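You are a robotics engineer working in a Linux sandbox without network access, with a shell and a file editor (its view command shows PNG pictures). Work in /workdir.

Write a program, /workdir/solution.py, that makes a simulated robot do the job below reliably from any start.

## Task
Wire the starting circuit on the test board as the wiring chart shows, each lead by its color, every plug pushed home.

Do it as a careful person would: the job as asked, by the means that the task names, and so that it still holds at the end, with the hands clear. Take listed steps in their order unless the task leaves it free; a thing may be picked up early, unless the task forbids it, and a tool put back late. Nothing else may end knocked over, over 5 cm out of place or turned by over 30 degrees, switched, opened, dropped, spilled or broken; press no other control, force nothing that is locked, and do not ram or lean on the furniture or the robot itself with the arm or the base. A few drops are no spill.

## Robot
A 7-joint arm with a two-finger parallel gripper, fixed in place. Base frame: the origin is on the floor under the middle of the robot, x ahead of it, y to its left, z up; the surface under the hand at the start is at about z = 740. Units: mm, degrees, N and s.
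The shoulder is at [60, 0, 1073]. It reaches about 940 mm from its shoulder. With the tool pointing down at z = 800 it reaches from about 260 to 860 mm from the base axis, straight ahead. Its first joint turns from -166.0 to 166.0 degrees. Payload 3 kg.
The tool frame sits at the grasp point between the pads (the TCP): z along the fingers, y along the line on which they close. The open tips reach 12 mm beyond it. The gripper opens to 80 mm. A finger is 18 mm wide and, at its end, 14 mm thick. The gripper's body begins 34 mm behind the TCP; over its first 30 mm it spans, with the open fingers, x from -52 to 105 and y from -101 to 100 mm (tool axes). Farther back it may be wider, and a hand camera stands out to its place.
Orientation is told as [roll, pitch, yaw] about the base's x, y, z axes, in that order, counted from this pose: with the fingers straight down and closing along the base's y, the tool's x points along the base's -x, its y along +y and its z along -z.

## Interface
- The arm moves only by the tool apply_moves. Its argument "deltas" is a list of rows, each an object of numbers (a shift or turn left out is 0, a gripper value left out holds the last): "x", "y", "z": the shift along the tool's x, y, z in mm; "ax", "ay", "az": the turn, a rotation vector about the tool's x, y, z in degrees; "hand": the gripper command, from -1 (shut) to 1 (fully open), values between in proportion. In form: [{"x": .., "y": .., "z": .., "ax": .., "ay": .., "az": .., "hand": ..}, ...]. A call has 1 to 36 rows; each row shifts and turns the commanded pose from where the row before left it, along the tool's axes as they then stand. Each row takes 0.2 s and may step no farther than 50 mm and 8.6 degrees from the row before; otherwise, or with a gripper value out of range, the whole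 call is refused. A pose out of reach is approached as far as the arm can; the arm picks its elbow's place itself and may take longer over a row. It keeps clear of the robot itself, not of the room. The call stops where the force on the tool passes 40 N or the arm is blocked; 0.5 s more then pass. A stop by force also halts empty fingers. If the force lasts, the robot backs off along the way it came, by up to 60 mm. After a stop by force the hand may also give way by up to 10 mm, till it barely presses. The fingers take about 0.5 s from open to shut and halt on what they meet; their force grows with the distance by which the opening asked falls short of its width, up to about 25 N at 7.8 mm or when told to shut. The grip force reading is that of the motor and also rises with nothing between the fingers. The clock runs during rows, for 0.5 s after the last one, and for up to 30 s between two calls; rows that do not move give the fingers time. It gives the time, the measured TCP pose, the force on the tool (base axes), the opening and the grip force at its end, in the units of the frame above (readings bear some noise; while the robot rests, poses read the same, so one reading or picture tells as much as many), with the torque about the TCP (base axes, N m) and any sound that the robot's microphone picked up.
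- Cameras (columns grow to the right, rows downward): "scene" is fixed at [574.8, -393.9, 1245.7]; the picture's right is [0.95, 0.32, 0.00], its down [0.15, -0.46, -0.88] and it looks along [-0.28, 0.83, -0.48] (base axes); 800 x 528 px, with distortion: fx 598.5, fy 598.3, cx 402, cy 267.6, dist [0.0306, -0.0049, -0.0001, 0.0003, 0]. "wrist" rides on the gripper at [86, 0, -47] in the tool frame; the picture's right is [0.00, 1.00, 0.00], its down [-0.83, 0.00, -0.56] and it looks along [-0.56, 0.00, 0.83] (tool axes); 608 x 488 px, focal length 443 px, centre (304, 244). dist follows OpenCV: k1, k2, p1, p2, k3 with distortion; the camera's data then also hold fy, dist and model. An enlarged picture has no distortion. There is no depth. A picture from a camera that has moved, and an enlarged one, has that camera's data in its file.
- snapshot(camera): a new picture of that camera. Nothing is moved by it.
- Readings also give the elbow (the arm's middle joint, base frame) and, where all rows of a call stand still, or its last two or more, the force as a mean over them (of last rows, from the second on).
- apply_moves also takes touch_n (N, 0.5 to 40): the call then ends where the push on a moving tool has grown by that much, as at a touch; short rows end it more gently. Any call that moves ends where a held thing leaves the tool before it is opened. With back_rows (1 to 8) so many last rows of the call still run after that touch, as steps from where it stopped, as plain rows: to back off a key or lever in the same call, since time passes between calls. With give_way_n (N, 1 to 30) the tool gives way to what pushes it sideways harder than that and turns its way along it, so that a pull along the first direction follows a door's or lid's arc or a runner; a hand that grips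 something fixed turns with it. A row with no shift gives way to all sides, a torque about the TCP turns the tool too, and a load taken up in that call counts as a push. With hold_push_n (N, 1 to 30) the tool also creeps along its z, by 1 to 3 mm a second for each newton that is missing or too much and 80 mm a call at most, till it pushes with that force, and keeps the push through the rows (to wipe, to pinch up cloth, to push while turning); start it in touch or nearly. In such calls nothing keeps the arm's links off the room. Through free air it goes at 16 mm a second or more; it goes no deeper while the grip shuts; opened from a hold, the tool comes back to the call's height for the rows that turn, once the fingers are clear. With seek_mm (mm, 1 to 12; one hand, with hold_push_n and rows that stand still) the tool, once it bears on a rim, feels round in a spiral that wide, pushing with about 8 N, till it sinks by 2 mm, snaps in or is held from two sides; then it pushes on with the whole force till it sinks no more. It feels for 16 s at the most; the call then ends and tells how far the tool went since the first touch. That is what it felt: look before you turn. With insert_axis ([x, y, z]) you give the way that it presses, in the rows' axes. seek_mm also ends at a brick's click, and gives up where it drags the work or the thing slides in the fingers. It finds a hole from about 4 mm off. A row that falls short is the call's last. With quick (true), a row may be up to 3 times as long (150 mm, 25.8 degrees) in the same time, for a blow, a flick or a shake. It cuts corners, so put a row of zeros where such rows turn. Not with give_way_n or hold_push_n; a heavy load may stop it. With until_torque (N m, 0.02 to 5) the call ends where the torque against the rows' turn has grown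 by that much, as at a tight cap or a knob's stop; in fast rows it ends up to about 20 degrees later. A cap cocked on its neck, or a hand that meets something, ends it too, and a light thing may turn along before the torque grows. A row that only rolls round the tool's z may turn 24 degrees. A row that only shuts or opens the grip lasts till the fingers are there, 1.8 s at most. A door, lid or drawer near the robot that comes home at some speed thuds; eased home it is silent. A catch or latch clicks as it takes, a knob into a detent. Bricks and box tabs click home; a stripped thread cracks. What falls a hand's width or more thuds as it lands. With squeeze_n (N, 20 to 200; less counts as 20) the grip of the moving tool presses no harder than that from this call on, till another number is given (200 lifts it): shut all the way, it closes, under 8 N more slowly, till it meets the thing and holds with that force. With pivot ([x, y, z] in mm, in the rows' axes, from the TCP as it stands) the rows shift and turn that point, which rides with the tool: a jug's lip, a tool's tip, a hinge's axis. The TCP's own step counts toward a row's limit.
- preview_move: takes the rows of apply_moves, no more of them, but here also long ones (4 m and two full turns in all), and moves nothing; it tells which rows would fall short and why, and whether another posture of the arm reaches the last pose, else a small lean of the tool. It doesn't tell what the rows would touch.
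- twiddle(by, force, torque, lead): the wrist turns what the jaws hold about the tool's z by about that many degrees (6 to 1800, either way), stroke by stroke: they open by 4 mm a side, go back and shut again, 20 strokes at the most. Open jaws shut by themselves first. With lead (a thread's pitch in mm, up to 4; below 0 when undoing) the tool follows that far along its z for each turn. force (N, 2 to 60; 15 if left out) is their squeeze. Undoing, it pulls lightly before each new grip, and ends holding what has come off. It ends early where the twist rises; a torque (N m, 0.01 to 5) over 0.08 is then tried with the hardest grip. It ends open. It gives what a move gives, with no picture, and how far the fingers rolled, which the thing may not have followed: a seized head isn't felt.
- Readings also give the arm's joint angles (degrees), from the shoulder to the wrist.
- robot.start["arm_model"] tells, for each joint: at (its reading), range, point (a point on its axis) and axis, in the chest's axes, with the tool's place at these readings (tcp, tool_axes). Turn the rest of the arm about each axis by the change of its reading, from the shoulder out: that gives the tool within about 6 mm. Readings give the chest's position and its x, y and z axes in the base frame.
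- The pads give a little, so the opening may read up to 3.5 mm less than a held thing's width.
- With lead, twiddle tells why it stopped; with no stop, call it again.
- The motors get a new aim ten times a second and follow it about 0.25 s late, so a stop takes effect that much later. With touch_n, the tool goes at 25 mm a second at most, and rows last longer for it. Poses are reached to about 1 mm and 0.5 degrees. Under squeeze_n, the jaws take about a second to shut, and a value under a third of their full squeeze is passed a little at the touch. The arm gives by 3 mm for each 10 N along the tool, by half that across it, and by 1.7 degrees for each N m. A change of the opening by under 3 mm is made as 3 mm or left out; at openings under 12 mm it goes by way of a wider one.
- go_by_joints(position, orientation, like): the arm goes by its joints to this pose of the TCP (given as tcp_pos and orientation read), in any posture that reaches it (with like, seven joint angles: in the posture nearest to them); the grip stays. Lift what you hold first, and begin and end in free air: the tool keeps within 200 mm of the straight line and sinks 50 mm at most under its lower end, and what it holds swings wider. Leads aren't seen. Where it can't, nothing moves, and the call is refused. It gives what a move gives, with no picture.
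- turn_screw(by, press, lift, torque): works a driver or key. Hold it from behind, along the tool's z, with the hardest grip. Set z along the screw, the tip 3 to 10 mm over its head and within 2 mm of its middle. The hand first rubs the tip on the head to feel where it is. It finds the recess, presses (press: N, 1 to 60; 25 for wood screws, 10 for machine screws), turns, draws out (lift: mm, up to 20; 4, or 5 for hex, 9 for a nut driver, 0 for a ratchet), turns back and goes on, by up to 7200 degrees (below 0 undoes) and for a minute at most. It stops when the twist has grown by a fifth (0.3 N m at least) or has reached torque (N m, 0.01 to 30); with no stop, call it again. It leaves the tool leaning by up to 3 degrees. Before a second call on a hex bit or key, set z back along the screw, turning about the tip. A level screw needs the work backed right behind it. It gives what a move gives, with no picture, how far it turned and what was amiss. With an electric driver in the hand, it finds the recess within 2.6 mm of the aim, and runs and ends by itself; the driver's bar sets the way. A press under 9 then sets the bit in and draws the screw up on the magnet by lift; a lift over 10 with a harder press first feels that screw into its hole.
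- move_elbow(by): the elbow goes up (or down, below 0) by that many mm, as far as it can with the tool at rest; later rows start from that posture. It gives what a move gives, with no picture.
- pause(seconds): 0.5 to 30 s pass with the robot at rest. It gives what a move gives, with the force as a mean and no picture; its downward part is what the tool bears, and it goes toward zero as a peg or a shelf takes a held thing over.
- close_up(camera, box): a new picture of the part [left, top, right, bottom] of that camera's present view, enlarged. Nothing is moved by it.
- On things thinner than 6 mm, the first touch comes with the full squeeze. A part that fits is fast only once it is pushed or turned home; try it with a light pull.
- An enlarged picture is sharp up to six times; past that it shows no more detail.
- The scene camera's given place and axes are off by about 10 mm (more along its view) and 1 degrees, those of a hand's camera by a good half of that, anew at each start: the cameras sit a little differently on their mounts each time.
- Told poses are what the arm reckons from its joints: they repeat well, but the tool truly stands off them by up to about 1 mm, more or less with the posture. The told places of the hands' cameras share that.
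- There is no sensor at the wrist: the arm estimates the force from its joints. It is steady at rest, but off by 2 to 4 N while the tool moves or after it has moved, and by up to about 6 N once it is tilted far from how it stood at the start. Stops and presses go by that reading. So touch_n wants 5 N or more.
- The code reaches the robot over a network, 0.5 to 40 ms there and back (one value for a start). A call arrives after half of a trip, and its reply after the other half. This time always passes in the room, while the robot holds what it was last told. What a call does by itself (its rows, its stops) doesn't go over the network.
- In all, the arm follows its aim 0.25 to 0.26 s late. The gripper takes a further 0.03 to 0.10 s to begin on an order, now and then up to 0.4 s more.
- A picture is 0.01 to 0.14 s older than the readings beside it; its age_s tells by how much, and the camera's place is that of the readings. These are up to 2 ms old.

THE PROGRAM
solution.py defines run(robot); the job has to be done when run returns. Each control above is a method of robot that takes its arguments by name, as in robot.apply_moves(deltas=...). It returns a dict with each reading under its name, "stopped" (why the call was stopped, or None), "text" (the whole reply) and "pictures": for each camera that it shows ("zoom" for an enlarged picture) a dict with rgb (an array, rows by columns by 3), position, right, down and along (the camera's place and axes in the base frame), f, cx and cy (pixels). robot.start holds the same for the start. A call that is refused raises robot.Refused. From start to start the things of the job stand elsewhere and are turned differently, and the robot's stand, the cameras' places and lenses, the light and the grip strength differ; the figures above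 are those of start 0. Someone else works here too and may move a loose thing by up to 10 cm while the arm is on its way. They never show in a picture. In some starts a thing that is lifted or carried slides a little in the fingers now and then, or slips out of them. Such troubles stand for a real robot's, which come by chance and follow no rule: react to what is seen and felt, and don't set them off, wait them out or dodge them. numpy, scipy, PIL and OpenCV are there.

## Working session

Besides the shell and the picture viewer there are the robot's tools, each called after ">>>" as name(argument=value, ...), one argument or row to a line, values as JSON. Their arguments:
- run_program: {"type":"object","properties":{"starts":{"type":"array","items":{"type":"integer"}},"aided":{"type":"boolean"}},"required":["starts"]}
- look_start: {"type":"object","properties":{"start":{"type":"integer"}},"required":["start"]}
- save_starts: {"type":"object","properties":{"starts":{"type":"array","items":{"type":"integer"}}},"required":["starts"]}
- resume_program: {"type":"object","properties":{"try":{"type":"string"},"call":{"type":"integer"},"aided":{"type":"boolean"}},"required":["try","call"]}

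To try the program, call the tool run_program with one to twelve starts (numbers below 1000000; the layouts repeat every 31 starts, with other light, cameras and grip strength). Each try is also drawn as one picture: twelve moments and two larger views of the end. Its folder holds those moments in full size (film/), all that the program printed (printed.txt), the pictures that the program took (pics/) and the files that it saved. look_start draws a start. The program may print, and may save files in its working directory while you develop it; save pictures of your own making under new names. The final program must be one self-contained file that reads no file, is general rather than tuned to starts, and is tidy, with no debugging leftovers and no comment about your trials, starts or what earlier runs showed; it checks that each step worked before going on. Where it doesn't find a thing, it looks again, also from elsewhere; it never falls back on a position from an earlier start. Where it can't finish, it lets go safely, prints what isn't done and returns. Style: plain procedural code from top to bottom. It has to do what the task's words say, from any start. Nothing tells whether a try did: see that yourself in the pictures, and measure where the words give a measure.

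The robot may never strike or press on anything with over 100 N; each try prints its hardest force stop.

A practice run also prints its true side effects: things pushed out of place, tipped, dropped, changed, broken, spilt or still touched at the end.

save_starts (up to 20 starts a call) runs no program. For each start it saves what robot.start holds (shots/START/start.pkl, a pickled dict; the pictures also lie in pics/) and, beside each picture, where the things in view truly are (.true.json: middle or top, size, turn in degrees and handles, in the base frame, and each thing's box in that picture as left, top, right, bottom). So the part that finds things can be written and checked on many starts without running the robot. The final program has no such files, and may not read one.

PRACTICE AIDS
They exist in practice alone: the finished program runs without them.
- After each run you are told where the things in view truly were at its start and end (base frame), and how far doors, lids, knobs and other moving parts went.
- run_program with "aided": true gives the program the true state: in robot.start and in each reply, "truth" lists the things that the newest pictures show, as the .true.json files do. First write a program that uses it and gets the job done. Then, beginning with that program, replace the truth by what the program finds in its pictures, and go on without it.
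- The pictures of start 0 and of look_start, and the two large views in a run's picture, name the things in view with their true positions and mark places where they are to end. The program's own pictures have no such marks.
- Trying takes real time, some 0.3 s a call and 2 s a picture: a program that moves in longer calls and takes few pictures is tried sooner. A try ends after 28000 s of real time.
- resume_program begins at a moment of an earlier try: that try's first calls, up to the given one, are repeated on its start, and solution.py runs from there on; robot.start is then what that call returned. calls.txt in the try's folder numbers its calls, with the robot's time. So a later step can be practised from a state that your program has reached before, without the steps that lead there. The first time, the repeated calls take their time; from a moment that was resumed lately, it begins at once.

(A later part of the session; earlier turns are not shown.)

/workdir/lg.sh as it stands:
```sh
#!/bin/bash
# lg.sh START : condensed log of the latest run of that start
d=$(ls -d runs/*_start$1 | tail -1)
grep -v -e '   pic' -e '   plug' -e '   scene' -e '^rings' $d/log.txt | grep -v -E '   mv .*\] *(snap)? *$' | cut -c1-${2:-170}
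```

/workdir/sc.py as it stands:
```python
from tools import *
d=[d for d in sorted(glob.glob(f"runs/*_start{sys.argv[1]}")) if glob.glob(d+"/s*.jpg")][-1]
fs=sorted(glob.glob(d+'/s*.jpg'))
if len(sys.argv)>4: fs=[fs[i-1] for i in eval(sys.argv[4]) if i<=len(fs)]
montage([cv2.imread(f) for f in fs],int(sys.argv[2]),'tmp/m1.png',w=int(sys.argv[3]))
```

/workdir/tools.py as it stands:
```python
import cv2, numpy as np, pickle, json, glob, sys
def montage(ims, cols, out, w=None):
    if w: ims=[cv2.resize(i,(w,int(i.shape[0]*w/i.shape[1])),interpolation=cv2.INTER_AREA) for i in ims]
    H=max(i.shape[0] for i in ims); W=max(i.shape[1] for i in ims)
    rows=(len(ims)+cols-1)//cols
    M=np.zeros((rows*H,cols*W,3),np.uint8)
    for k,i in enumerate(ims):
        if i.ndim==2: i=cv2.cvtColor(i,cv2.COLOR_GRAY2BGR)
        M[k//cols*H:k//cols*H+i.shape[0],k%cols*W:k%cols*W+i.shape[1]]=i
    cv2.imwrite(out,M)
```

```bash
cd /workdir && grep -A42 -m1 'hold 0.66 \[19.07' runs/024_start14/log.txt | grep -v -e pic -e plug | cut -c1-100;  grep -A24 -m1 'hold 0.66 \[18.39' runs/024_start11/log.txt | grep -v -e pic -e plug | cut -c1-100; for s in 6 8 9 10 11 12 13 14; do python - $s <<'P'
import pickle,gzip,glob,sys
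d='runs/024_start'+sys.argv[1]
print(sys.argv[1],max(pickle.loads(gzip.decompress(open(f,'rb').read()))['reading']['grip_force'] for f in sorted(glob.glob(d+'/v*.pkl'))[:22]))
P
done
```

```text
hold 0.66 [19.07, -0.12, -9.5]
   scene 2 hover KEY S
   mv t=181.2 n=3 [-84.5, -51.1, 79.3] sw 32 tilt -41 F [-0.6, -0.2, 1.1] w 11.2 [-3, 51, 62, 151, 2
   mv t=181.9 n=1 [-85.2, -50.8, 79.4] sw 31 tilt -41 F [0.0, 0.5, 0.7] w 11.2 [-1, 49, 60, 151, 18,
   mv t=183.2 n=4 [-86.9, -49.6, 74.0] sw 31 tilt -41 F [1.7, 3.8, 3.6] w 11.2 [2, 47, 55, 151, 10, 
   mv t=184.3 n=3 [-86.5, -49.8, 71.4] sw 31 tilt -42 F [0.0, 5.7, 9.7] w 11.2 [6, 44, 49, 152, 1, -
   mv t=185.5 n=3 [-86.5, -49.9, 70.0] sw 31 tilt -42 F [-1.0, 2.3, 13.4] w 11.2 [9, 43, 46, 151, -4
probe [-2.85, -0.44, 7.42] asked 13     [-1.0, 2.3, 13.4]
   mv t=186.7 n=3 [-86.6, -49.9, 70.0] sw 31 tilt -41 F [-0.3, 3.4, 3.7] w 11.2 [7, 44, 48, 151, -1,
   mv t=188.0 n=1 [-86.6, -49.9, 70.0] sw 31 tilt -41 F [0.7, 0.3, 1.1] w 18.2 [7, 44, 48, 151, -1, 
   mv t=188.7 n=1 [-83.4, -52.3, 71.0] sw 31 tilt -41 F [1.9, 1.4, 0.7] w 18.2 [7, 43, 48, 152, 0, -
   mv t=189.4 n=1 [-84.5, -51.5, 71.8] sw 31 tilt -41 F [1.4, 2.0, 0.8] w 18.2 [7, 43, 48, 152, -1, 
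   mv t=190.4 n=1 [-84.2, -51.8, 71.6] sw 31 tilt -41 F [0.7, 1.8, 1.1] w 11.2 [7, 43, 48, 152, -1, 
   mv t=191.3 n=2 [-84.2, -52.0, 70.3] sw 31 tilt -41 F [0.4, 1.0, 5.4] w 11.2 [7, 43, 48, 152, -1, 
   mv t=192.4 n=3 [-84.2, -52.0, 69.2] sw 31 tilt -41 F [0.0, 0.6, 11.4] w 11.2 [7, 44, 48, 152, -1,
   mv t=193.5 n=3 [-84.0, -51.9, 67.8] sw 31 tilt -41 F [-0.6, -1.4, 18.1] w 11.2 [5, 46, 50, 152, 3
probe [0.35, 0.09, 3.79] asked 18     [-0.6, -1.4, 18.1]
   mv t=194.7 n=3 [-84.0, -51.7, 67.9] sw 31 tilt -41 F [0.7, 1.0, 2.4] w 11.2 [6, 44, 49, 152, 1, -
   mv t=196.4 n=6 [-83.8, -52.1, 102.4] sw 31 tilt -41 F [0.2, -0.1, 1.3] w 11.2 [2, 38, 54, 154, 1,
   mv t=204.2 n=36 [284.0, 25.6, 150.2] sw 127 tilt 30 F [-0.6, -1.3, -1.6] w 11.2 [-26, 32, 58, 125
   mv t=205.7 n=5 [318.1, 38.2, 47.3] sw 127 tilt 46 F [-0.7, -1.2, -0.9] w 11.2 [-11, 45, 42, 118, 
   mv t=206.7 n=2 [329.8, 42.9, 30.2] sw 127 tilt 45 F [0.0, -0.1, -2.9] w 11.2 [-10, 48, 40, 115, -
   mv t=208.7 n=4 [330.7, 43.2, 20.6] sw 127 tilt 45 F [-1.2, -1.2, -3.1] w 11.2 [-10, 50, 41, 114, 
   mv t=210.4 n=1 [330.8, 43.1, 19.3] sw 127 tilt 45 F [-0.4, -1.3, -2.9] w 24.1 [-10, 50, 40, 114, 
   mv t=211.8 n=4 [330.8, 42.8, 68.7] sw 127 tilt 45 F [-0.3, 0.2, -2.8] w 24.1 [-12, 43, 43, 117, -
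   mv t=213.3 n=5 [331.0, 41.9, 220.6] sw 127 tilt 45 F [-0.5, -1.0, -2.2] w 24.1 [-23, 24, 55, 122,
   mv t=214.9 n=0 [331.2, 42.0, 220.7] sw 127 tilt 45 F [1.3, -0.5, -1.8] w 24.1 [12, 15, 16, 122, -
   mv t=218.7 n=16 [329.3, -41.4, 365.3] sw 29 tilt 30 F [-0.9, -0.9, 0.6] w 79.6 [11, 15, 12, 92, -
   mv t=219.4 n=1 [330.5, -41.2, 365.2] sw 29 tilt 30 F [-1.0, -1.1, 0.9] w 79.6 [11, 15, 12, 92, -1
== wire white ['KEY S'] [0] t 220.4
   mv t=221.8 n=1 [330.5, -41.2, 365.2] sw 29 tilt 30 F [-0.9, -1.1, 0.9] w 79.6 [11, 15, 12, 92, -1
   mv t=226.8 n=22 [251.1, 43.0, 220.5] sw 155 tilt 49 F [0.4, -0.3, -1.1] w 25.7 [12, 9, 16, 131, -
   mv t=228.1 n=4 [251.3, 43.7, 99.9] sw 154 tilt 49 F [-0.2, 0.6, -3.0] w 25.7 [14, 26, 16, 127, -1
   mv t=230.1 n=2 [290.8, 4.6, 80.2] sw 159 tilt 49 F [0.4, -0.1, -2.0] w 25.7 [9, 26, 14, 130, -135
   close 0.49 [323.43, 37.94, 7.81] 44.59 rise -1.41
   true  [6.64, 1.15, 0.18] 748.0 90 [740.0, 756.0]
hold 0.66 [18.39, 0.48, -9.5]
   scene 2 hover KEY S
   mv t=179.5 n=3 [-84.5, -51.2, 78.1] sw 29 tilt -41 F [2.1, -1.2, 1.0] w 11.3 [49, 18, 22, 140, 14
   mv t=180.3 n=1 [-85.5, -50.7, 79.0] sw 30 tilt -41 F [0.6, 0.0, 1.3] w 11.3 [49, 18, 23, 140, 142
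   mv t=181.0 n=1 [-83.9, -50.0, 77.9] sw 29 tilt -41 F [0.5, 0.2, 1.8] w 11.3 [49, 18, 22, 140, 142
   mv t=182.1 n=3 [-85.2, -50.1, 73.6] sw 29 tilt -41 F [-1.2, -0.1, 5.3] w 11.3 [49, 19, 22, 140, 1
   mv t=183.3 n=3 [-85.0, -50.7, 70.7] sw 29 tilt -41 F [-1.7, -0.8, 10.8] w 11.3 [49, 20, 21, 140, 
   mv t=184.4 n=3 [-84.7, -50.8, 68.7] sw 29 tilt -41 F [-2.6, -3.9, 18.1] w 11.3 [50, 20, 21, 140, 
probe [-1.01, 0.09, 6.8] asked 13     [-2.6, -3.9, 18.1]
   mv t=185.4 n=2 [-85.0, -50.7, 68.7] sw 29 tilt -41 F [-0.2, -1.1, 2.9] w 11.3 [50, 20, 21, 139, 1
   mv t=186.3 n=1 [-84.3, -49.8, 68.6] sw 29 tilt -41 F [-0.7, -1.3, 1.4] w 18.3 [50, 20, 21, 139, 1
   mv t=187.1 n=1 [-83.8, -51.7, 71.2] sw 30 tilt -41 F [1.0, -0.1, 0.2] w 18.3 [50, 19, 21, 140, 14
   mv t=187.8 n=1 [-84.0, -51.2, 71.3] sw 29 tilt -41 F [1.1, -0.6, 0.7] w 18.3 [50, 19, 21, 139, 14
   mv t=188.5 n=1 [-83.5, -51.0, 70.1] sw 29 tilt -41 F [1.3, -0.5, 2.4] w 18.3 [50, 19, 21, 140, 14
   mv t=189.4 n=1 [-83.4, -51.1, 70.2] sw 29 tilt -41 F [0.9, -1.7, 2.0] w 11.3 [50, 19, 21, 140, 14
   mv t=190.2 n=1 [-83.4, -51.1, 70.2] sw 29 tilt -41 F [0.5, -1.7, 4.7] w 11.3 [50, 19, 21, 140, 14
   mv t=191.3 n=3 [-83.3, -51.2, 69.6] sw 29 tilt -42 F [-0.5, -2.3, 14.8] w 11.3 [50, 19, 20, 140, 
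   mv t=192.4 n=3 [-83.0, -51.7, 67.6] sw 29 tilt -42 F [-1.8, -3.8, 22.0] w 11.3 [50, 20, 20, 140, 
probe [0.93, 0.05, 3.59] asked 18     [-1.8, -3.8, 22.0]
   mv t=193.6 n=3 [-83.2, -51.6, 67.7] sw 29 tilt -41 F [-0.1, -0.9, 3.0] w 11.3 [50, 20, 20, 140, 1
   mv t=195.4 n=6 [-83.2, -51.6, 102.6] sw 29 tilt -41 F [-0.3, 0.0, 0.4] w 11.3 [49, 14, 24, 142, 1
   mv t=203.3 n=36 [273.2, 40.2, 177.7] sw 129 tilt 25 F [-0.9, 0.9, 1.2] w 11.3 [20, 8, 11, 137, -4
   mv t=205.3 n=7 [323.8, 63.8, 46.1] sw 129 tilt 44 F [0.6, 0.4, -0.1] w 11.3 [29, 32, 1, 124, -93,
   mv t=206.3 n=2 [337.0, 67.7, 31.8] sw 130 tilt 43 F [-1.3, 1.2, 1.6] w 11.3 [28, 34, 1, 121, -94,
   mv t=207.8 n=5 [336.8, 67.7, 19.3] sw 130 tilt 44 F [-1.2, 1.2, 2.1] w 11.3 [28, 36, 0, 120, -96,
6 29.2
8 30.1
9 22.1
10 34.0
11 28.9
12 25.5
13 41.1
14 41.3
```

```bash
cd /workdir && ./lg.sh 6 175 | grep -v -e '   true' | sed -n '13,80p' | sed 's/\[[-0-9, ]*\]  *stopped/ stopped/'; python sc.py 6 3 600
```

```text
probe [-2.68, -0.22, 13.45] asked 4   [-2.7, -1.0, 11.8]
probe [1.42, -0.0, 13.45] asked 4   [-3.9, -0.6, 10.0]
probe [-5.56, 0.41, 7.75] asked 13     [-2.5, 1.9, 25.1]
probe [-1.06, -0.1, -0.45] asked 18    snap [0.7, -0.4, 12.7]
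== wire green ['BLADE OUT', 'SOLENOID COIL'] [0, 186] t 233.5
   close 0.85 [-365.39, -33.45, 6.19] -75.46 rise 0.31
plan SOLENOID COIL 55.0 5.0
hold 0.77 [18.63, -0.28, -9.5]
probe [0.22, 0.07, -0.27] asked 18     snap [-0.4, -2.8, 11.2]
== wire green ['BLADE OUT'] [0] t 293.9
   close 0.87 [279.69, 79.86, 5.12] 12.22 rise 0.16
plan BLADE OUT 100.0 12.89
   mv t=317.0 n=32 [31.6, -4.4, 319.1] sw 164 tilt 0 F [-1.4, -0.7, 0.8] w 0.0  stopped in row 28: the held thing left the tool; the commande
== wire green ['BLADE OUT'] [] t 379.3
unplug SOLENOID COIL
   mv t=393.8 n=11 [60.7, 51.8, 108.0] sw 147 tilt -41 F [-0.6, -4.5, -1.6] w 11.3 [-15, 26, 6, 119, 15, 74, -163] pop 
plan SOLENOID COIL 125.0 -20.0
   mv t=399.7 n=17 [77.7, 79.2, 441.1] sw 147 tilt -0 F [-0.5, -2.2, -0.1] w 11.3 [-12, -14, 6, 118, 1, 77, -149] thud 
hold 0.77 [19.38, 0.18, -9.5]
probe [-1.04, -0.23, -0.82] asked 18     snap [-3.0, -0.6, 9.2]
== wire green ['BLADE OUT'] [122] t 455.4
shift ([251.0, 18.0, 6.0], 46, (0, 0), [300.0, 15.0, 6.0], 30)
   close 0.84 [252.28, 16.6, 10.81] 55.04 rise -23.44
   mv t=478.1 n=4 [300.3, 15.1, 20.6] sw 149 tilt 0 F [-0.4, -0.9, 0.5] w 11.3  stopped in row 4: the force on the tool changed by as much as w
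== wire green ['BLADE OUT'] [68] t 488.8
shift ([280.0, 12.0, 6.0], 44, (0, 0), [300.0, -15.0, 6.0], 30)
   close 0.84 [280.31, 12.24, 4.62] 44.54 rise -1.41
== wire green ['BLADE OUT'] [81] t 521.9
shift ([279.0, -9.0, 6.0], 33, (0, 0), [300.0, -45.0, 6.0], 30)
   close 0.86 [279.05, -9.81, 5.31] 33.41 rise -1.25
== wire green ['BLADE OUT'] [98] t 554.3
shift ([266.0, -35.0, 6.0], 27, (0, 0), [300.0, -75.0, 6.0], 15)
   close 0.86 [266.55, -35.7, 5.31] 27.16 rise -0.94
== wire green ['BLADE OUT'] [87] t 586.0
unplug SOLENOID COIL
   mv t=603.4 n=11 [49.0, 52.8, 109.1] sw 216 tilt -41 F [0.5, -2.0, -1.8] w 11.3 [-2, 25, 8, 119, -22, 75, -195] pop 
plan SOLENOID COIL 55.0 5.0
hold 0.77 [19.83, -0.2, -9.5]
probe [-0.42, 0.2, -0.57] asked 18     snap [-0.9, -0.6, 9.7]
== wire green ['BLADE OUT'] [0] t 646.4
shift ([228.0, 107.0, 6.0], 119, (180, 0), [255.0, 120.0, 6.0], 120)
   close 0.9 [228.17, 105.58, 5.56] 119.47 rise 0.31
== wire green ['BLADE OUT'] [0] t 672.3
   close 0.83 [254.54, 120.95, 5.38] 116.54 rise -0.31
plan BLADE OUT 100.0 12.89
hold 0.71 [20.19, -0.33, -9.5]
probe [-0.93, 0.25, 11.06] asked 9    [-4.4, -2.6, 22.2]
probe [-3.21, -0.08, 11.66] asked 4   [-1.5, -1.3, 3.6]
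probe [1.83, -0.23, 11.76] asked 4   [-0.5, -2.0, 7.0]
probe [-4.86, -0.2, 11.86] asked 4   [-0.3, -1.5, 5.2]
probe [0.91, -0.27, 11.66] asked 4   [-1.1, -1.0, 6.8]
probe [-1.5, -1.27, 11.56] asked 4   [-1.9, -2.8, 7.3]
probe [-6.67, -0.1, 11.66] asked 4   [-0.1, -1.2, 3.1]
probe [-2.18, 0.66, 11.56] asked 4   [-2.1, -1.0, 6.1]
   mv t=765.7 n=4 [257.9, 115.4, 19.8] sw -133 tilt 49 F [-1.8, 0.5, 1.0] w 11.1  stopped in row 4: the force on the tool changed by as much as 
== wire green ['BLADE OUT'] [2] t 777.8
shift ([233.0, 113.0, 6.0], 106, (180, 0), [270.0, 150.0, 6.0], 90)
   close 0.77 [233.28, 111.26, 4.5] 104.29 rise 0.62
take: missed 0.0
== wire green ['BLADE OUT'] [43] t 802.8
shift ([226.0, 74.0, 6.0], 78, (0, 0), [285.0, 105.0, 6.0], 45)
   close 0.8 [226.16, 72.44, 4.94] 76.79 rise -1.56
   mv t=835.5 n=22 [-330.8, -40.0, 367.2] sw -41 tilt 30 F [1.0, -1.3, -1.2] w 79.9 [-8, 12, 50, 102, 11, 93, 42] thud 
== wire yellow ['BLADE IN', 'BRAKE OUT'] [149, 152] t 837.4
   close 0.82 [-274.29, -45.27, 5.75] -78.53 rise -2.97
```

View /workdir/tmp/m1.png

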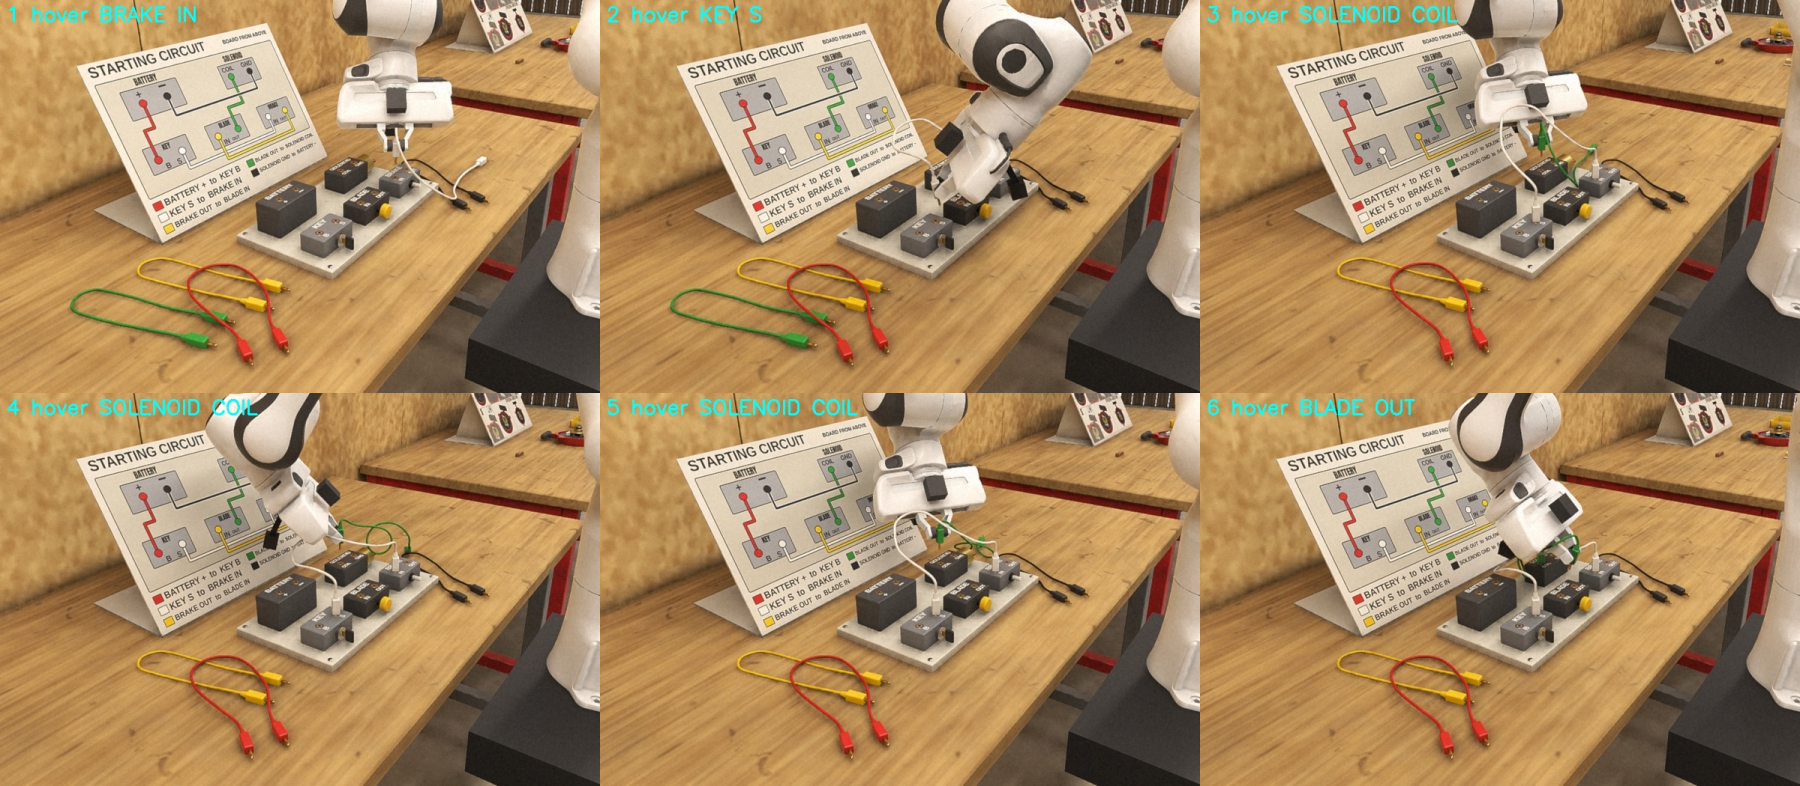

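```bash
cd /workdir && ./lg.sh 8 175 | grep -v -e '   true' -e zoom -e TRUE -e '^probe' -e 'from above' -e pressed -e LIFT | sed -n '/== wire black/,$p' | sed 's/\[[-0-9, ]*\]  *stopped/ stopped/'; python sc.py 8 3 600 "[10,11,12,13,14]"; python - <<'P'
import re,cv2
from tools import *
L=open('runs/024_start8/log.txt').read().split('\n')
ns=[];last=None
for l in L:
    if l.startswith('   pic'): last=int(l.split()[1])
    if l.startswith('hold 0.48') or l.startswith('take: not'): ns.append(last)
print(ns)
m=cv2.imread('tmp/m1.png')
montage([cv2.imread(f) for f in sorted(glob.glob('runs/024_start8/s*.jpg'))[9:14]]+[cv2.imread(f'runs/024_start8/v{n:03d}.png') for n in ns],4,'tmp/m1.png',w=480)
P
```

```text
== wire black ['SOLENOID GND', 'BATTERY -'] [0, 0] t 751.3
   close 0.49 [138.56, -162.54, 6.75] -115.22 rise 0.31
aside (0, 0) ([225.0, -120.0, 6.0], -180)
== wire black ['SOLENOID GND', 'BATTERY -'] [0, 0] t 795.1
   close 0.49 [224.55, -118.75, 7.44] -172.53 rise -5.16
plan SOLENOID GND 80.0 -10.0
hold 0.77 [20.59, -0.57, -9.5]
== wire black ['BATTERY -'] [0] t 872.2
   close 0.46 [350.73, -4.52, 4.19] 14.16 rise 1.72
plan BATTERY - 40.0 15.71
hold 0.48 [22.19, 0.2, -9.5]
== wire black ['BATTERY -'] [0] t 919.6
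shift ([348.0, -12.0, 6.0], 54, (0, 0), [345.0, -15.0, 6.0], 30)
   close 0.5 [348.37, -12.12, 5.44] 52.66 rise 0.0
== wire black ['BATTERY -'] [0] t 951.9
shift ([340.0, -13.0, 6.0], 51, (0, 0), [315.0, -15.0, 6.0], 30)
   close 0.5 [340.93, -12.69, 5.31] 49.53 rise -0.16
== wire black ['BATTERY -'] [0] t 985.4
take: not seen
   mv t=1004.5 n=22 [331.0, -41.5, 365.2] sw 33 tilt 30 F [-0.6, 1.0, -0.8] w 80.0 [42, 21, -29, 86, -6, 101, -32] thud 
== wire black ['BATTERY -'] [0] t 1011.2
unplug SOLENOID GND
   mv t=1026.6 n=11 [96.9, 54.9, 108.9] sw 180 tilt -41 F [0.0, 2.2, -2.0] w 11.4 [37, 47, 1, 79, 2, 94, -177] pop 
plan SOLENOID GND 65.0 -35.0
hold 0.64 [18.62, -0.38, -9.5]
== wire black ['BATTERY -'] [0] t 1068.0
   close 0.45 [334.25, -106.06, 8.25] -111.34 rise 2.19
plan BATTERY - 40.0 15.71
hold 0.72 [19.87, 0.17, -9.5]
   mv t=1137.8 n=3 [-67.7, 49.7, 81.6] sw 124 tilt -41 F [-0.7, 3.3, -0.9] w 0.0  stopped in row 3: the held thing left the tool; the commanded 
== wire black ['BATTERY -'] [0] t 1177.2
shift None
== wire black ['BATTERY -'] [0] t 1187.5
unplug SOLENOID GND
   mv t=1201.4 n=11 [99.9, 54.1, 108.6] sw 165 tilt -41 F [0.2, 1.9, -1.1] w 11.4 [41, 46, -9, 82, 15, 92, -172] pop 
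plan BATTERY - 40.0 -165.0
hold 0.77 [18.92, 0.26, -9.5]
== wire black ['SOLENOID GND'] [0, 0] t 1246.5
take: not seen
== wire black ['SOLENOID GND'] [0, 71] t 1268.7
shift None
[67, 76, 95]
```

View /workdir/tmp/m1.png

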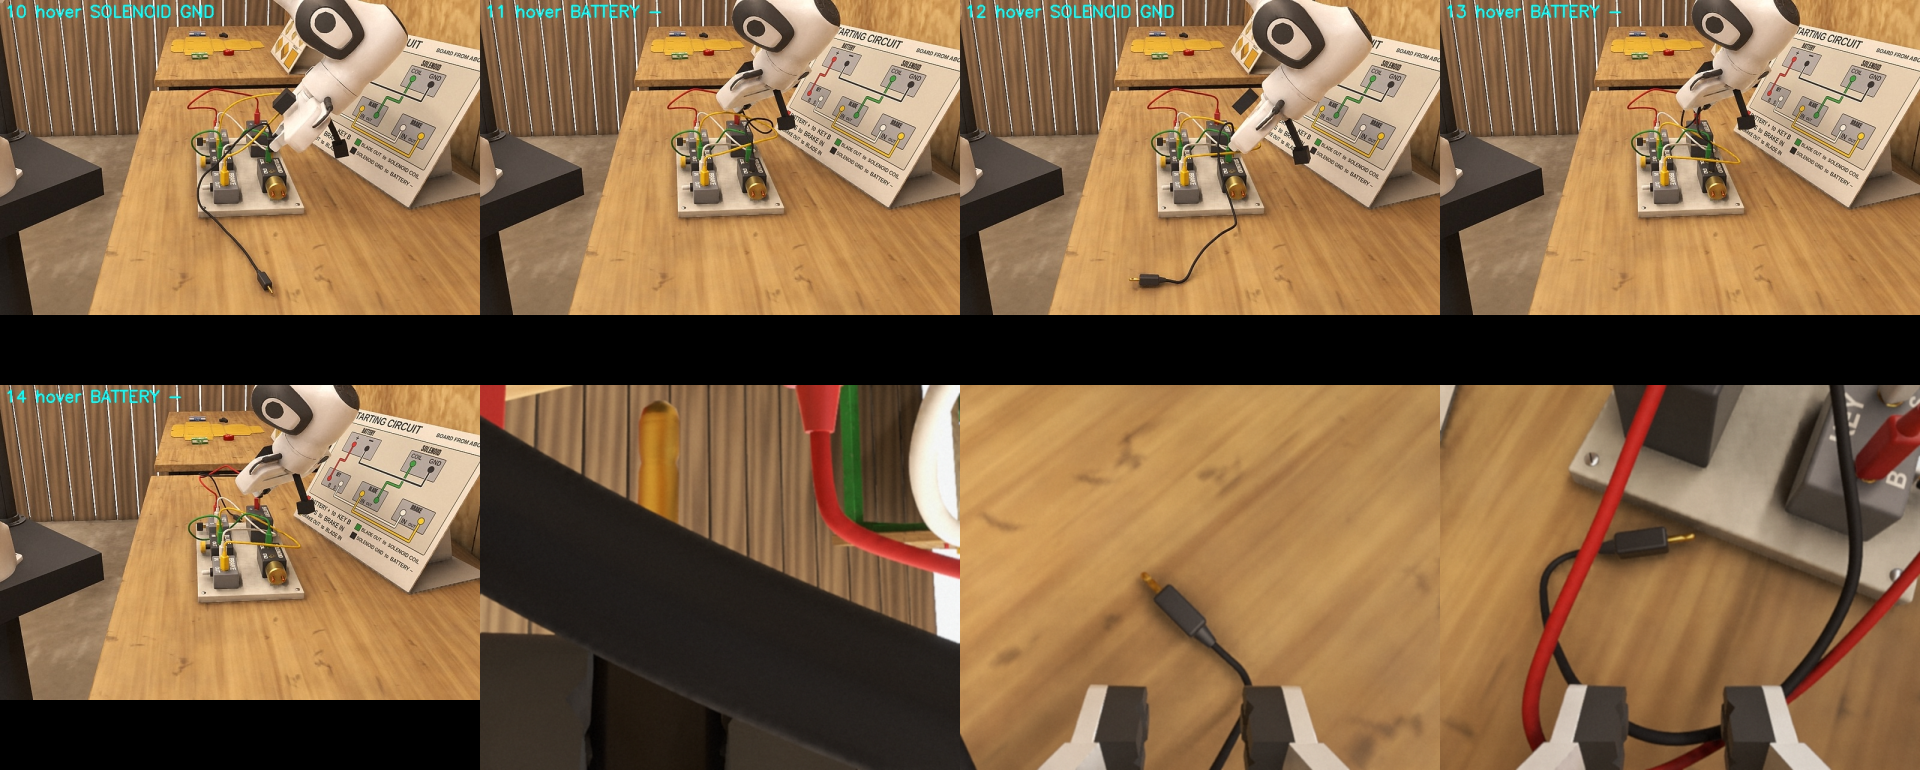

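```bash
cd /workdir && ls && wc -l src/*.py
```

```text
ba0.py
base.py
ed.py
exp.py
ins.py
kin0.py
kin1.py
last.py
lg.sh
off.py
ortho0.py
pics
res.py
runs
sc.py
shots
solution.py
src
start0
t_6.py
t_7.py
t_8.py
t_board.py
t_cable.py
t_cal.py
t_close.py
t_close2.py
t_close3.py
t_col.py
t_fit.py
t_hold.py
t_ik.py
t_lay.py
t_map.py
t_order.py
t_plug.py
t_prev.py
tmp
tools.py
tr.sh
truth.py
   60 src/10_head.py
   40 src/15_dbg.py
   77 src/20_geom.py
   52 src/30_board.py
  257 src/40_arm.py
  116 src/45_calib.py
  202 src/50_plugs.py
   36 src/55_hold.py
  209 src/60_plan.py
  312 src/70_act.py
   47 src/80_check.py
   37 src/90_run.py
 1445 total
```

```bash
cd /workdir && cat src/10_head.py src/15_dbg.py src/20_geom.py src/30_board.py
```

```text
"""Wires the starting circuit on the test board.

Each plug is taken from the bench with the hand leaning over its cable, turned
upright, and pushed into its socket until it snaps.  Units: mm, degrees, N.

Board frame: origin on the bench under the middle of the board, u along the
board (left to right on the chart), v toward the chart, z up.
The hand's attitude is a heading (where its camera side points) and a tilt
about the closing line (above 0: camera side raised).
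"""
import cv2
import numpy as np
from scipy.optimize import least_squares, minimize
from scipy.spatial.transform import Rotation

# The circuit as the chart gives it: colour and the two sockets.
CHART = {
    "white": ("BRAKE IN", "KEY S"),
    "green": ("BLADE OUT", "SOLENOID COIL"),
    "yellow": ("BLADE IN", "BRAKE OUT"),
    "red": ("KEY B", "BATTERY +"),
    "black": ("SOLENOID GND", "BATTERY -"),
}

# The board: socket mouths, and solid parts as (u0, u1, v0, v1, top).
SOCKETS = {
    "KEY B": (-133, -45, 43.5), "KEY S": (-91, -45, 43.5),
    "BLADE IN": (-21, -45, 43.5), "BLADE OUT": (21, -45, 43.5),
    "BRAKE IN": (91, -45, 43.5), "BRAKE OUT": (133, -45, 43.5),
    "BATTERY +": (-116, 45, 65.5), "BATTERY -": (-74, 45, 65.5),
    "SOLENOID COIL": (54, 45, 49.5), "SOLENOID GND": (96, 45, 49.5),
}
PLATE = (-170, 170, -90, 90, 12)
DARK_BLOCKS = [(-142, -47, 23, 70, 64), (36, 115, 25, 68, 48), (-37, 37, -64, -21, 42)]
GREY_BLOCKS = [(-149, -75, -64, -21, 42), (75, 149, -64, -21, 42)]
FITTINGS = [(115, 149, 28, 63, 47), (149, 162, 33, 58, 35), (-122, -102, -93, -64, 38),
            (-13, 13, -86, -64, 40), (103, 121, -85, -64, 36)]
BENCH_Z = 740.0

# The chart's face: its width, and (v, z) of its foot and top in its own frame.
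CHART_WIDTH = 420.0
CHART_FACE = ((-96, 0), (55, 263))

BODY, PIN = 26.0, 14.0  # lengths of a plug's body and pin

LANE = 255.0  # how far from the first socket a lead's free plug is laid
HANG = 440.0  # height of the TCP over the bench at which a lead hangs clear
TETHER = 275.0  # how far a plug may go from the other one once that is seated

LEAN = 49.0  # tilt at which a plug is taken for plugging in
PLUGGING = (0, LEAN)  # a grip is the hand's turn from the pin's heading, and its tilt
MOVING = [(turn + skew, tilt) for skew, tilt in ((0, 0), (0, 22), (-18, 0), (18, 0), (0, -20), (0, 36), (-18, 22), (18, 22))
          for turn in (0, 180)]  # grips for laying a lead elsewhere
GRIP_BACK, GRIP_RISE = 6.0, 9.5  # for plugging in, the TCP lies so far behind the body's middle and above it
HOVER = 40.0  # height of a plug's body over its socket before it is put in
CRUISE = 220.0  # height of the TCP over the bench at which the empty hand travels

UP = np.array([0.0, 0.0, 1.0])
TOOL_DOWN = np.diag([-1.0, 1.0, -1.0])

import gzip, pickle, time  # DBG
DBG = {"n": 0, "log": open("log.txt", "w")}  # DBG
def dbg(*a):  # DBG
    print(*[np.round(x, 2).tolist() if isinstance(x, (np.ndarray, float, np.floating)) else x for x in a], file=DBG["log"], flush=True)  # DBG
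def dbg_move(job, rows, options):  # DBG
    r = job["reading"]; p, h, t = tool_state(job)  # DBG
    dbg("   mv t=%.1f n=%d" % (r["t"], len(rows)), np.round(to_board(job["board"], p) if "board" in job else p, 1), "sw %.0f tilt %.0f" % (swing_of(p, h, t), t), "F", r["force"], "w", r["grip_width"], np.round(r["joint angles"]).astype(int).tolist(), r.get("heard", ""), (r["stopped"] or "")[:90])  # DBG
    if job["seated"] and len(rows) > 2: dbg_truth(job)  # DBG
def dbg_truth(job, show=False):  # DBG
    if "truth" not in job["robot"].start: return  # DBG
    T = job["robot"].snapshot(camera="scene")["truth"]  # DBG
    old = DBG.setdefault("z", {})  # DBG
    for x in T:  # DBG
        if "chart" in x["name"]:  # DBG
            if np.linalg.norm(np.subtract(DBG.setdefault("chart", x["centre"]), x["centre"])) > 2: dbg("CHART MOVED", DBG["chart"], x["centre"]); DBG["chart"] = x["centre"]  # DBG
    for name in job["seated"]:  # DBG
        colour = next(c for c in CHART if name in CHART[c]); home = from_board(job["board"], SOCKETS[name]); home[2] = 740 + SOCKETS[name][2] + 7.5  # DBG
        x = min((x for x in T if colour in x["name"] and "plug" in x["name"]), key=lambda x: np.linalg.norm(x["centre"] - home), default=None)  # DBG
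        if x is None or np.linalg.norm(x["centre"] - home) > 38:  # DBG
            if show: dbg("TRUE", name, "unseen")  # DBG
            continue  # DBG
        z = (x["centre"][2] + sum(x["foot_top_z"])) / 3 - home[2]  # DBG
        if show: dbg("TRUE", name, z, x["yaw"], x.get("tilt"))  # DBG
        elif abs(z - old.get(name, 0)) > 0.9: dbg("LIFT", name, z); old[name] = z; dbg_scene(job, "lift " + name)  # DBG
def dbg_picture(job, picture):  # DBG
    DBG["n"] += 1  # DBG
    truth = None  # DBG
    gzip.open("v%03d.pkl" % DBG["n"], "wb", 1).write(pickle.dumps(dict(pic={k: v for k, v in picture.items() if k != "rgb"}, reading={k: v for k, v in job["reading"].items() if k != "pictures"}, job={k: v for k, v in job.items() if k in ("board", "mount", "chart", "seated", "loose", "grasp", "shoulder", "limits", "map", "top")})))  # DBG
    cv2.imwrite("v%03d.png" % DBG["n"], picture["rgb"][..., ::-1])  # DBG
    dbg("   pic", DBG["n"])  # DBG
def dbg_scene(job, label):  # DBG
    if "scene" not in DBG:  # DBG
        view = make_view(job["robot"].start["pictures"]["scene"])  # DBG
        px = project(view, from_board(job["board"], [(u, v, z) for u in (-400, 400) for v in (-150, 100) for z in (0, 300)]))  # DBG
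        DBG["scene"] = [int(max(0, px[:, 0].min())), int(max(0, px[:, 1].min())), int(min(799, px[:, 0].max())), int(min(527, px[:, 1].max()))]  # DBG
    DBG["s"] = DBG.get("s", 0) + 1  # DBG
    im = job["robot"].close_up(camera="scene", box=DBG["scene"])["pictures"]["zoom"]["rgb"][..., ::-1].copy()  # DBG
    cv2.putText(im, "%d %s" % (DBG["s"], label), (8, 28), 0, 0.9, (255, 255, 0), 2)  # DBG
    cv2.imwrite("s%03d.jpg" % DBG["s"], im)  # DBG
    dbg("   scene", DBG["s"], label)  # DBG

# ---------------------------------------------------------------- geometry

def toward(angle):
    return np.array([np.cos(np.radians(angle)), np.sin(np.radians(angle)), 0.0])


def bearing(vector):
    return np.degrees(np.arctan2(vector[1], vector[0]))


def wrap(angle, middle=0.0):
    return (angle - middle + 180.0) % 360.0 - 180.0 + middle


def spin(angle):
    return np.column_stack([toward(angle), toward(angle + 90), UP])


def turned(rotation_vector):
    return cv2.Rodrigues(np.radians(np.asarray(rotation_vector, float)))[0]


def attitude(heading, tilt):
    sin, cos = np.sin(np.radians(tilt)), np.cos(np.radians(tilt))
    x, z = cos * toward(heading) + sin * UP, sin * toward(heading) - cos * UP
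    return np.column_stack([x, np.cross(z, x), z])


def from_board(board, points):
    """board is (x, y, z, yaw) of the board frame."""
    return np.asarray(points, float) @ spin(board[3]).T + board[:3]


def to_board(board, points):
    return (np.asarray(points, float) - board[:3]) @ spin(board[3])


def camera_of(picture, mount=np.zeros(6)):
    """Place and axes of a picture's camera, corrected by a shift and a turn of its mount."""
    axes = np.column_stack([picture["right"], picture["down"], picture["along"]])
    return np.asarray(picture["position"]) + axes @ mount[:3], axes @ turned(mount[3:])


def project(view, points):
    """Pixel indices (column, row) of base-frame points; far off the picture if behind it."""
    local = (np.asarray(points, float) - view["eye"]) @ view["axes"]
    x, y = (local[..., k] / np.maximum(local[..., 2], 1.0) for k in (0, 1))
    if "dist" in view:
        k1, k2, p1, p2, k3 = view["dist"]
        rr = np.minimum(x * x + y * y, 2.0)
        gain = 1 + rr * (k1 + rr * (k2 + rr * k3))
        x, y = (x * gain + 2 * p1 * x * y + p2 * (rr + 2 * x * x),
                y * gain + 2 * p2 * x * y + p1 * (rr + 2 * y * y))
    return np.stack([view["f"] * x + view["cx"], view.get("fy", view["f"]) * y + view["cy"]], -1) - 0.5


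def make_view(picture, mount=np.zeros(6)):
    eye, axes = camera_of(picture, mount)
    return dict(picture, eye=eye, axes=axes)


def sample(image, pixels, outside=0.0):
    pixels = np.clip(pixels, -1e4, 1e4).astype(np.float32)
    return cv2.remap(image, pixels, None, cv2.INTER_LINEAR, borderValue=(outside,) * 4)


def level_grid(middle, half, cell):
    """Square grid of level points; columns run along x and rows along y."""
    steps = np.arange(-round(half / cell), round(half / cell) + 1) * cell
    x, y = np.meshgrid(steps, steps)
    return np.stack([x, y, np.zeros_like(x)], -1) + middle


def ramp(value, zero, one):
    return np.clip((value - zero) / (one - zero), 0.0, 1.0)


# ---------------------------------------------------------------- finding the board

def log_colours(view):
    return np.log(view["rgb"].astype(np.float32) + 8.0)


def box_points(box, inset, pitch):
    u, v = np.meshgrid(np.arange(box[0] + inset, box[1] - inset + 1, pitch),
                       np.arange(box[2] + inset, box[3] - inset + 1, pitch))
    return np.column_stack([u.ravel(), v.ravel(), np.full(u.size, box[4])]).astype(float)


def inside(box, points, margin=0.0):
    return ((points[..., 0] > box[0] - margin) & (points[..., 0] < box[1] + margin)
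            & (points[..., 1] > box[2] - margin) & (points[..., 1] < box[3] + margin))


def search_board(view):
    """Best match of the board's pattern of dark blocks, pale plate and wood: (score, board)."""
    logs = cv2.GaussianBlur(log_colours(view), (0, 0), 1.0)
    warmth, light = logs[..., 0] - logs[..., 2], logs.mean(2)
    wooden = warmth > np.percentile(warmth, 55)
    grey = ramp(warmth - np.median(warmth[wooden]), -0.25, -0.45)
    light = light - np.median(light[wooden])
    plate = box_points(PLATE, 6, 8)
    for box in DARK_BLOCKS + GREY_BLOCKS + FITTINGS:
        plate = plate[~inside(box, plate, 10)]
    rim = box_points((-195, 195, -115, 115, 6), 0, 10)
    groups = [(box_points(box, 5, 6), grey * ramp(light, -0.1, -0.35), 0.12) for box in DARK_BLOCKS]
    groups += [(box_points(box, 5, 6), grey * ramp(light, 0.45, 0.25), 0.08) for box in GREY_BLOCKS]
    groups += [(plate, grey * ramp(light, -0.05, 0.15), 0.26), (rim[~inside(PLATE, rim, 8)], 1 - grey, 0.22)]
    cell, reach = 5.0, 48
    grid = level_grid(BENCH_Z * UP, 1000, cell)
    maps = [sample(image.astype(np.float32), project(view, grid + points[0, 2] * UP)) for points, image, _ in groups]
    facing, distance = bearing(np.moveaxis(grid, 2, 0)) - 90, np.hypot(grid[..., 0], grid[..., 1])
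    best = (0.0, None)
    for yaw in range(-180, 180, 3):
        allowed = (np.abs(wrap(facing - yaw)) < 60) & (distance > 300) & (distance < 800) & (maps[0] + maps[-1] + maps[-2] > 0)
        if not allowed.any():
            continue
        total = 0.0
        for (points, _, weight), image in zip(groups, maps):
            kernel = np.zeros((2 * reach + 1, 2 * reach + 1), np.float32)
            cells = np.rint(points @ spin(yaw).T / cell).astype(int) + reach
            np.add.at(kernel, (cells[:, 1], cells[:, 0]), weight / len(points))
            total = total + cv2.filter2D(image, -1, kernel, borderType=cv2.BORDER_CONSTANT)
        top = np.unravel_index(np.argmax(total * allowed), total.shape)
        if total[top] > best[0]:
            best = (float(total[top]), np.append(grid[top], yaw))
    return best
```

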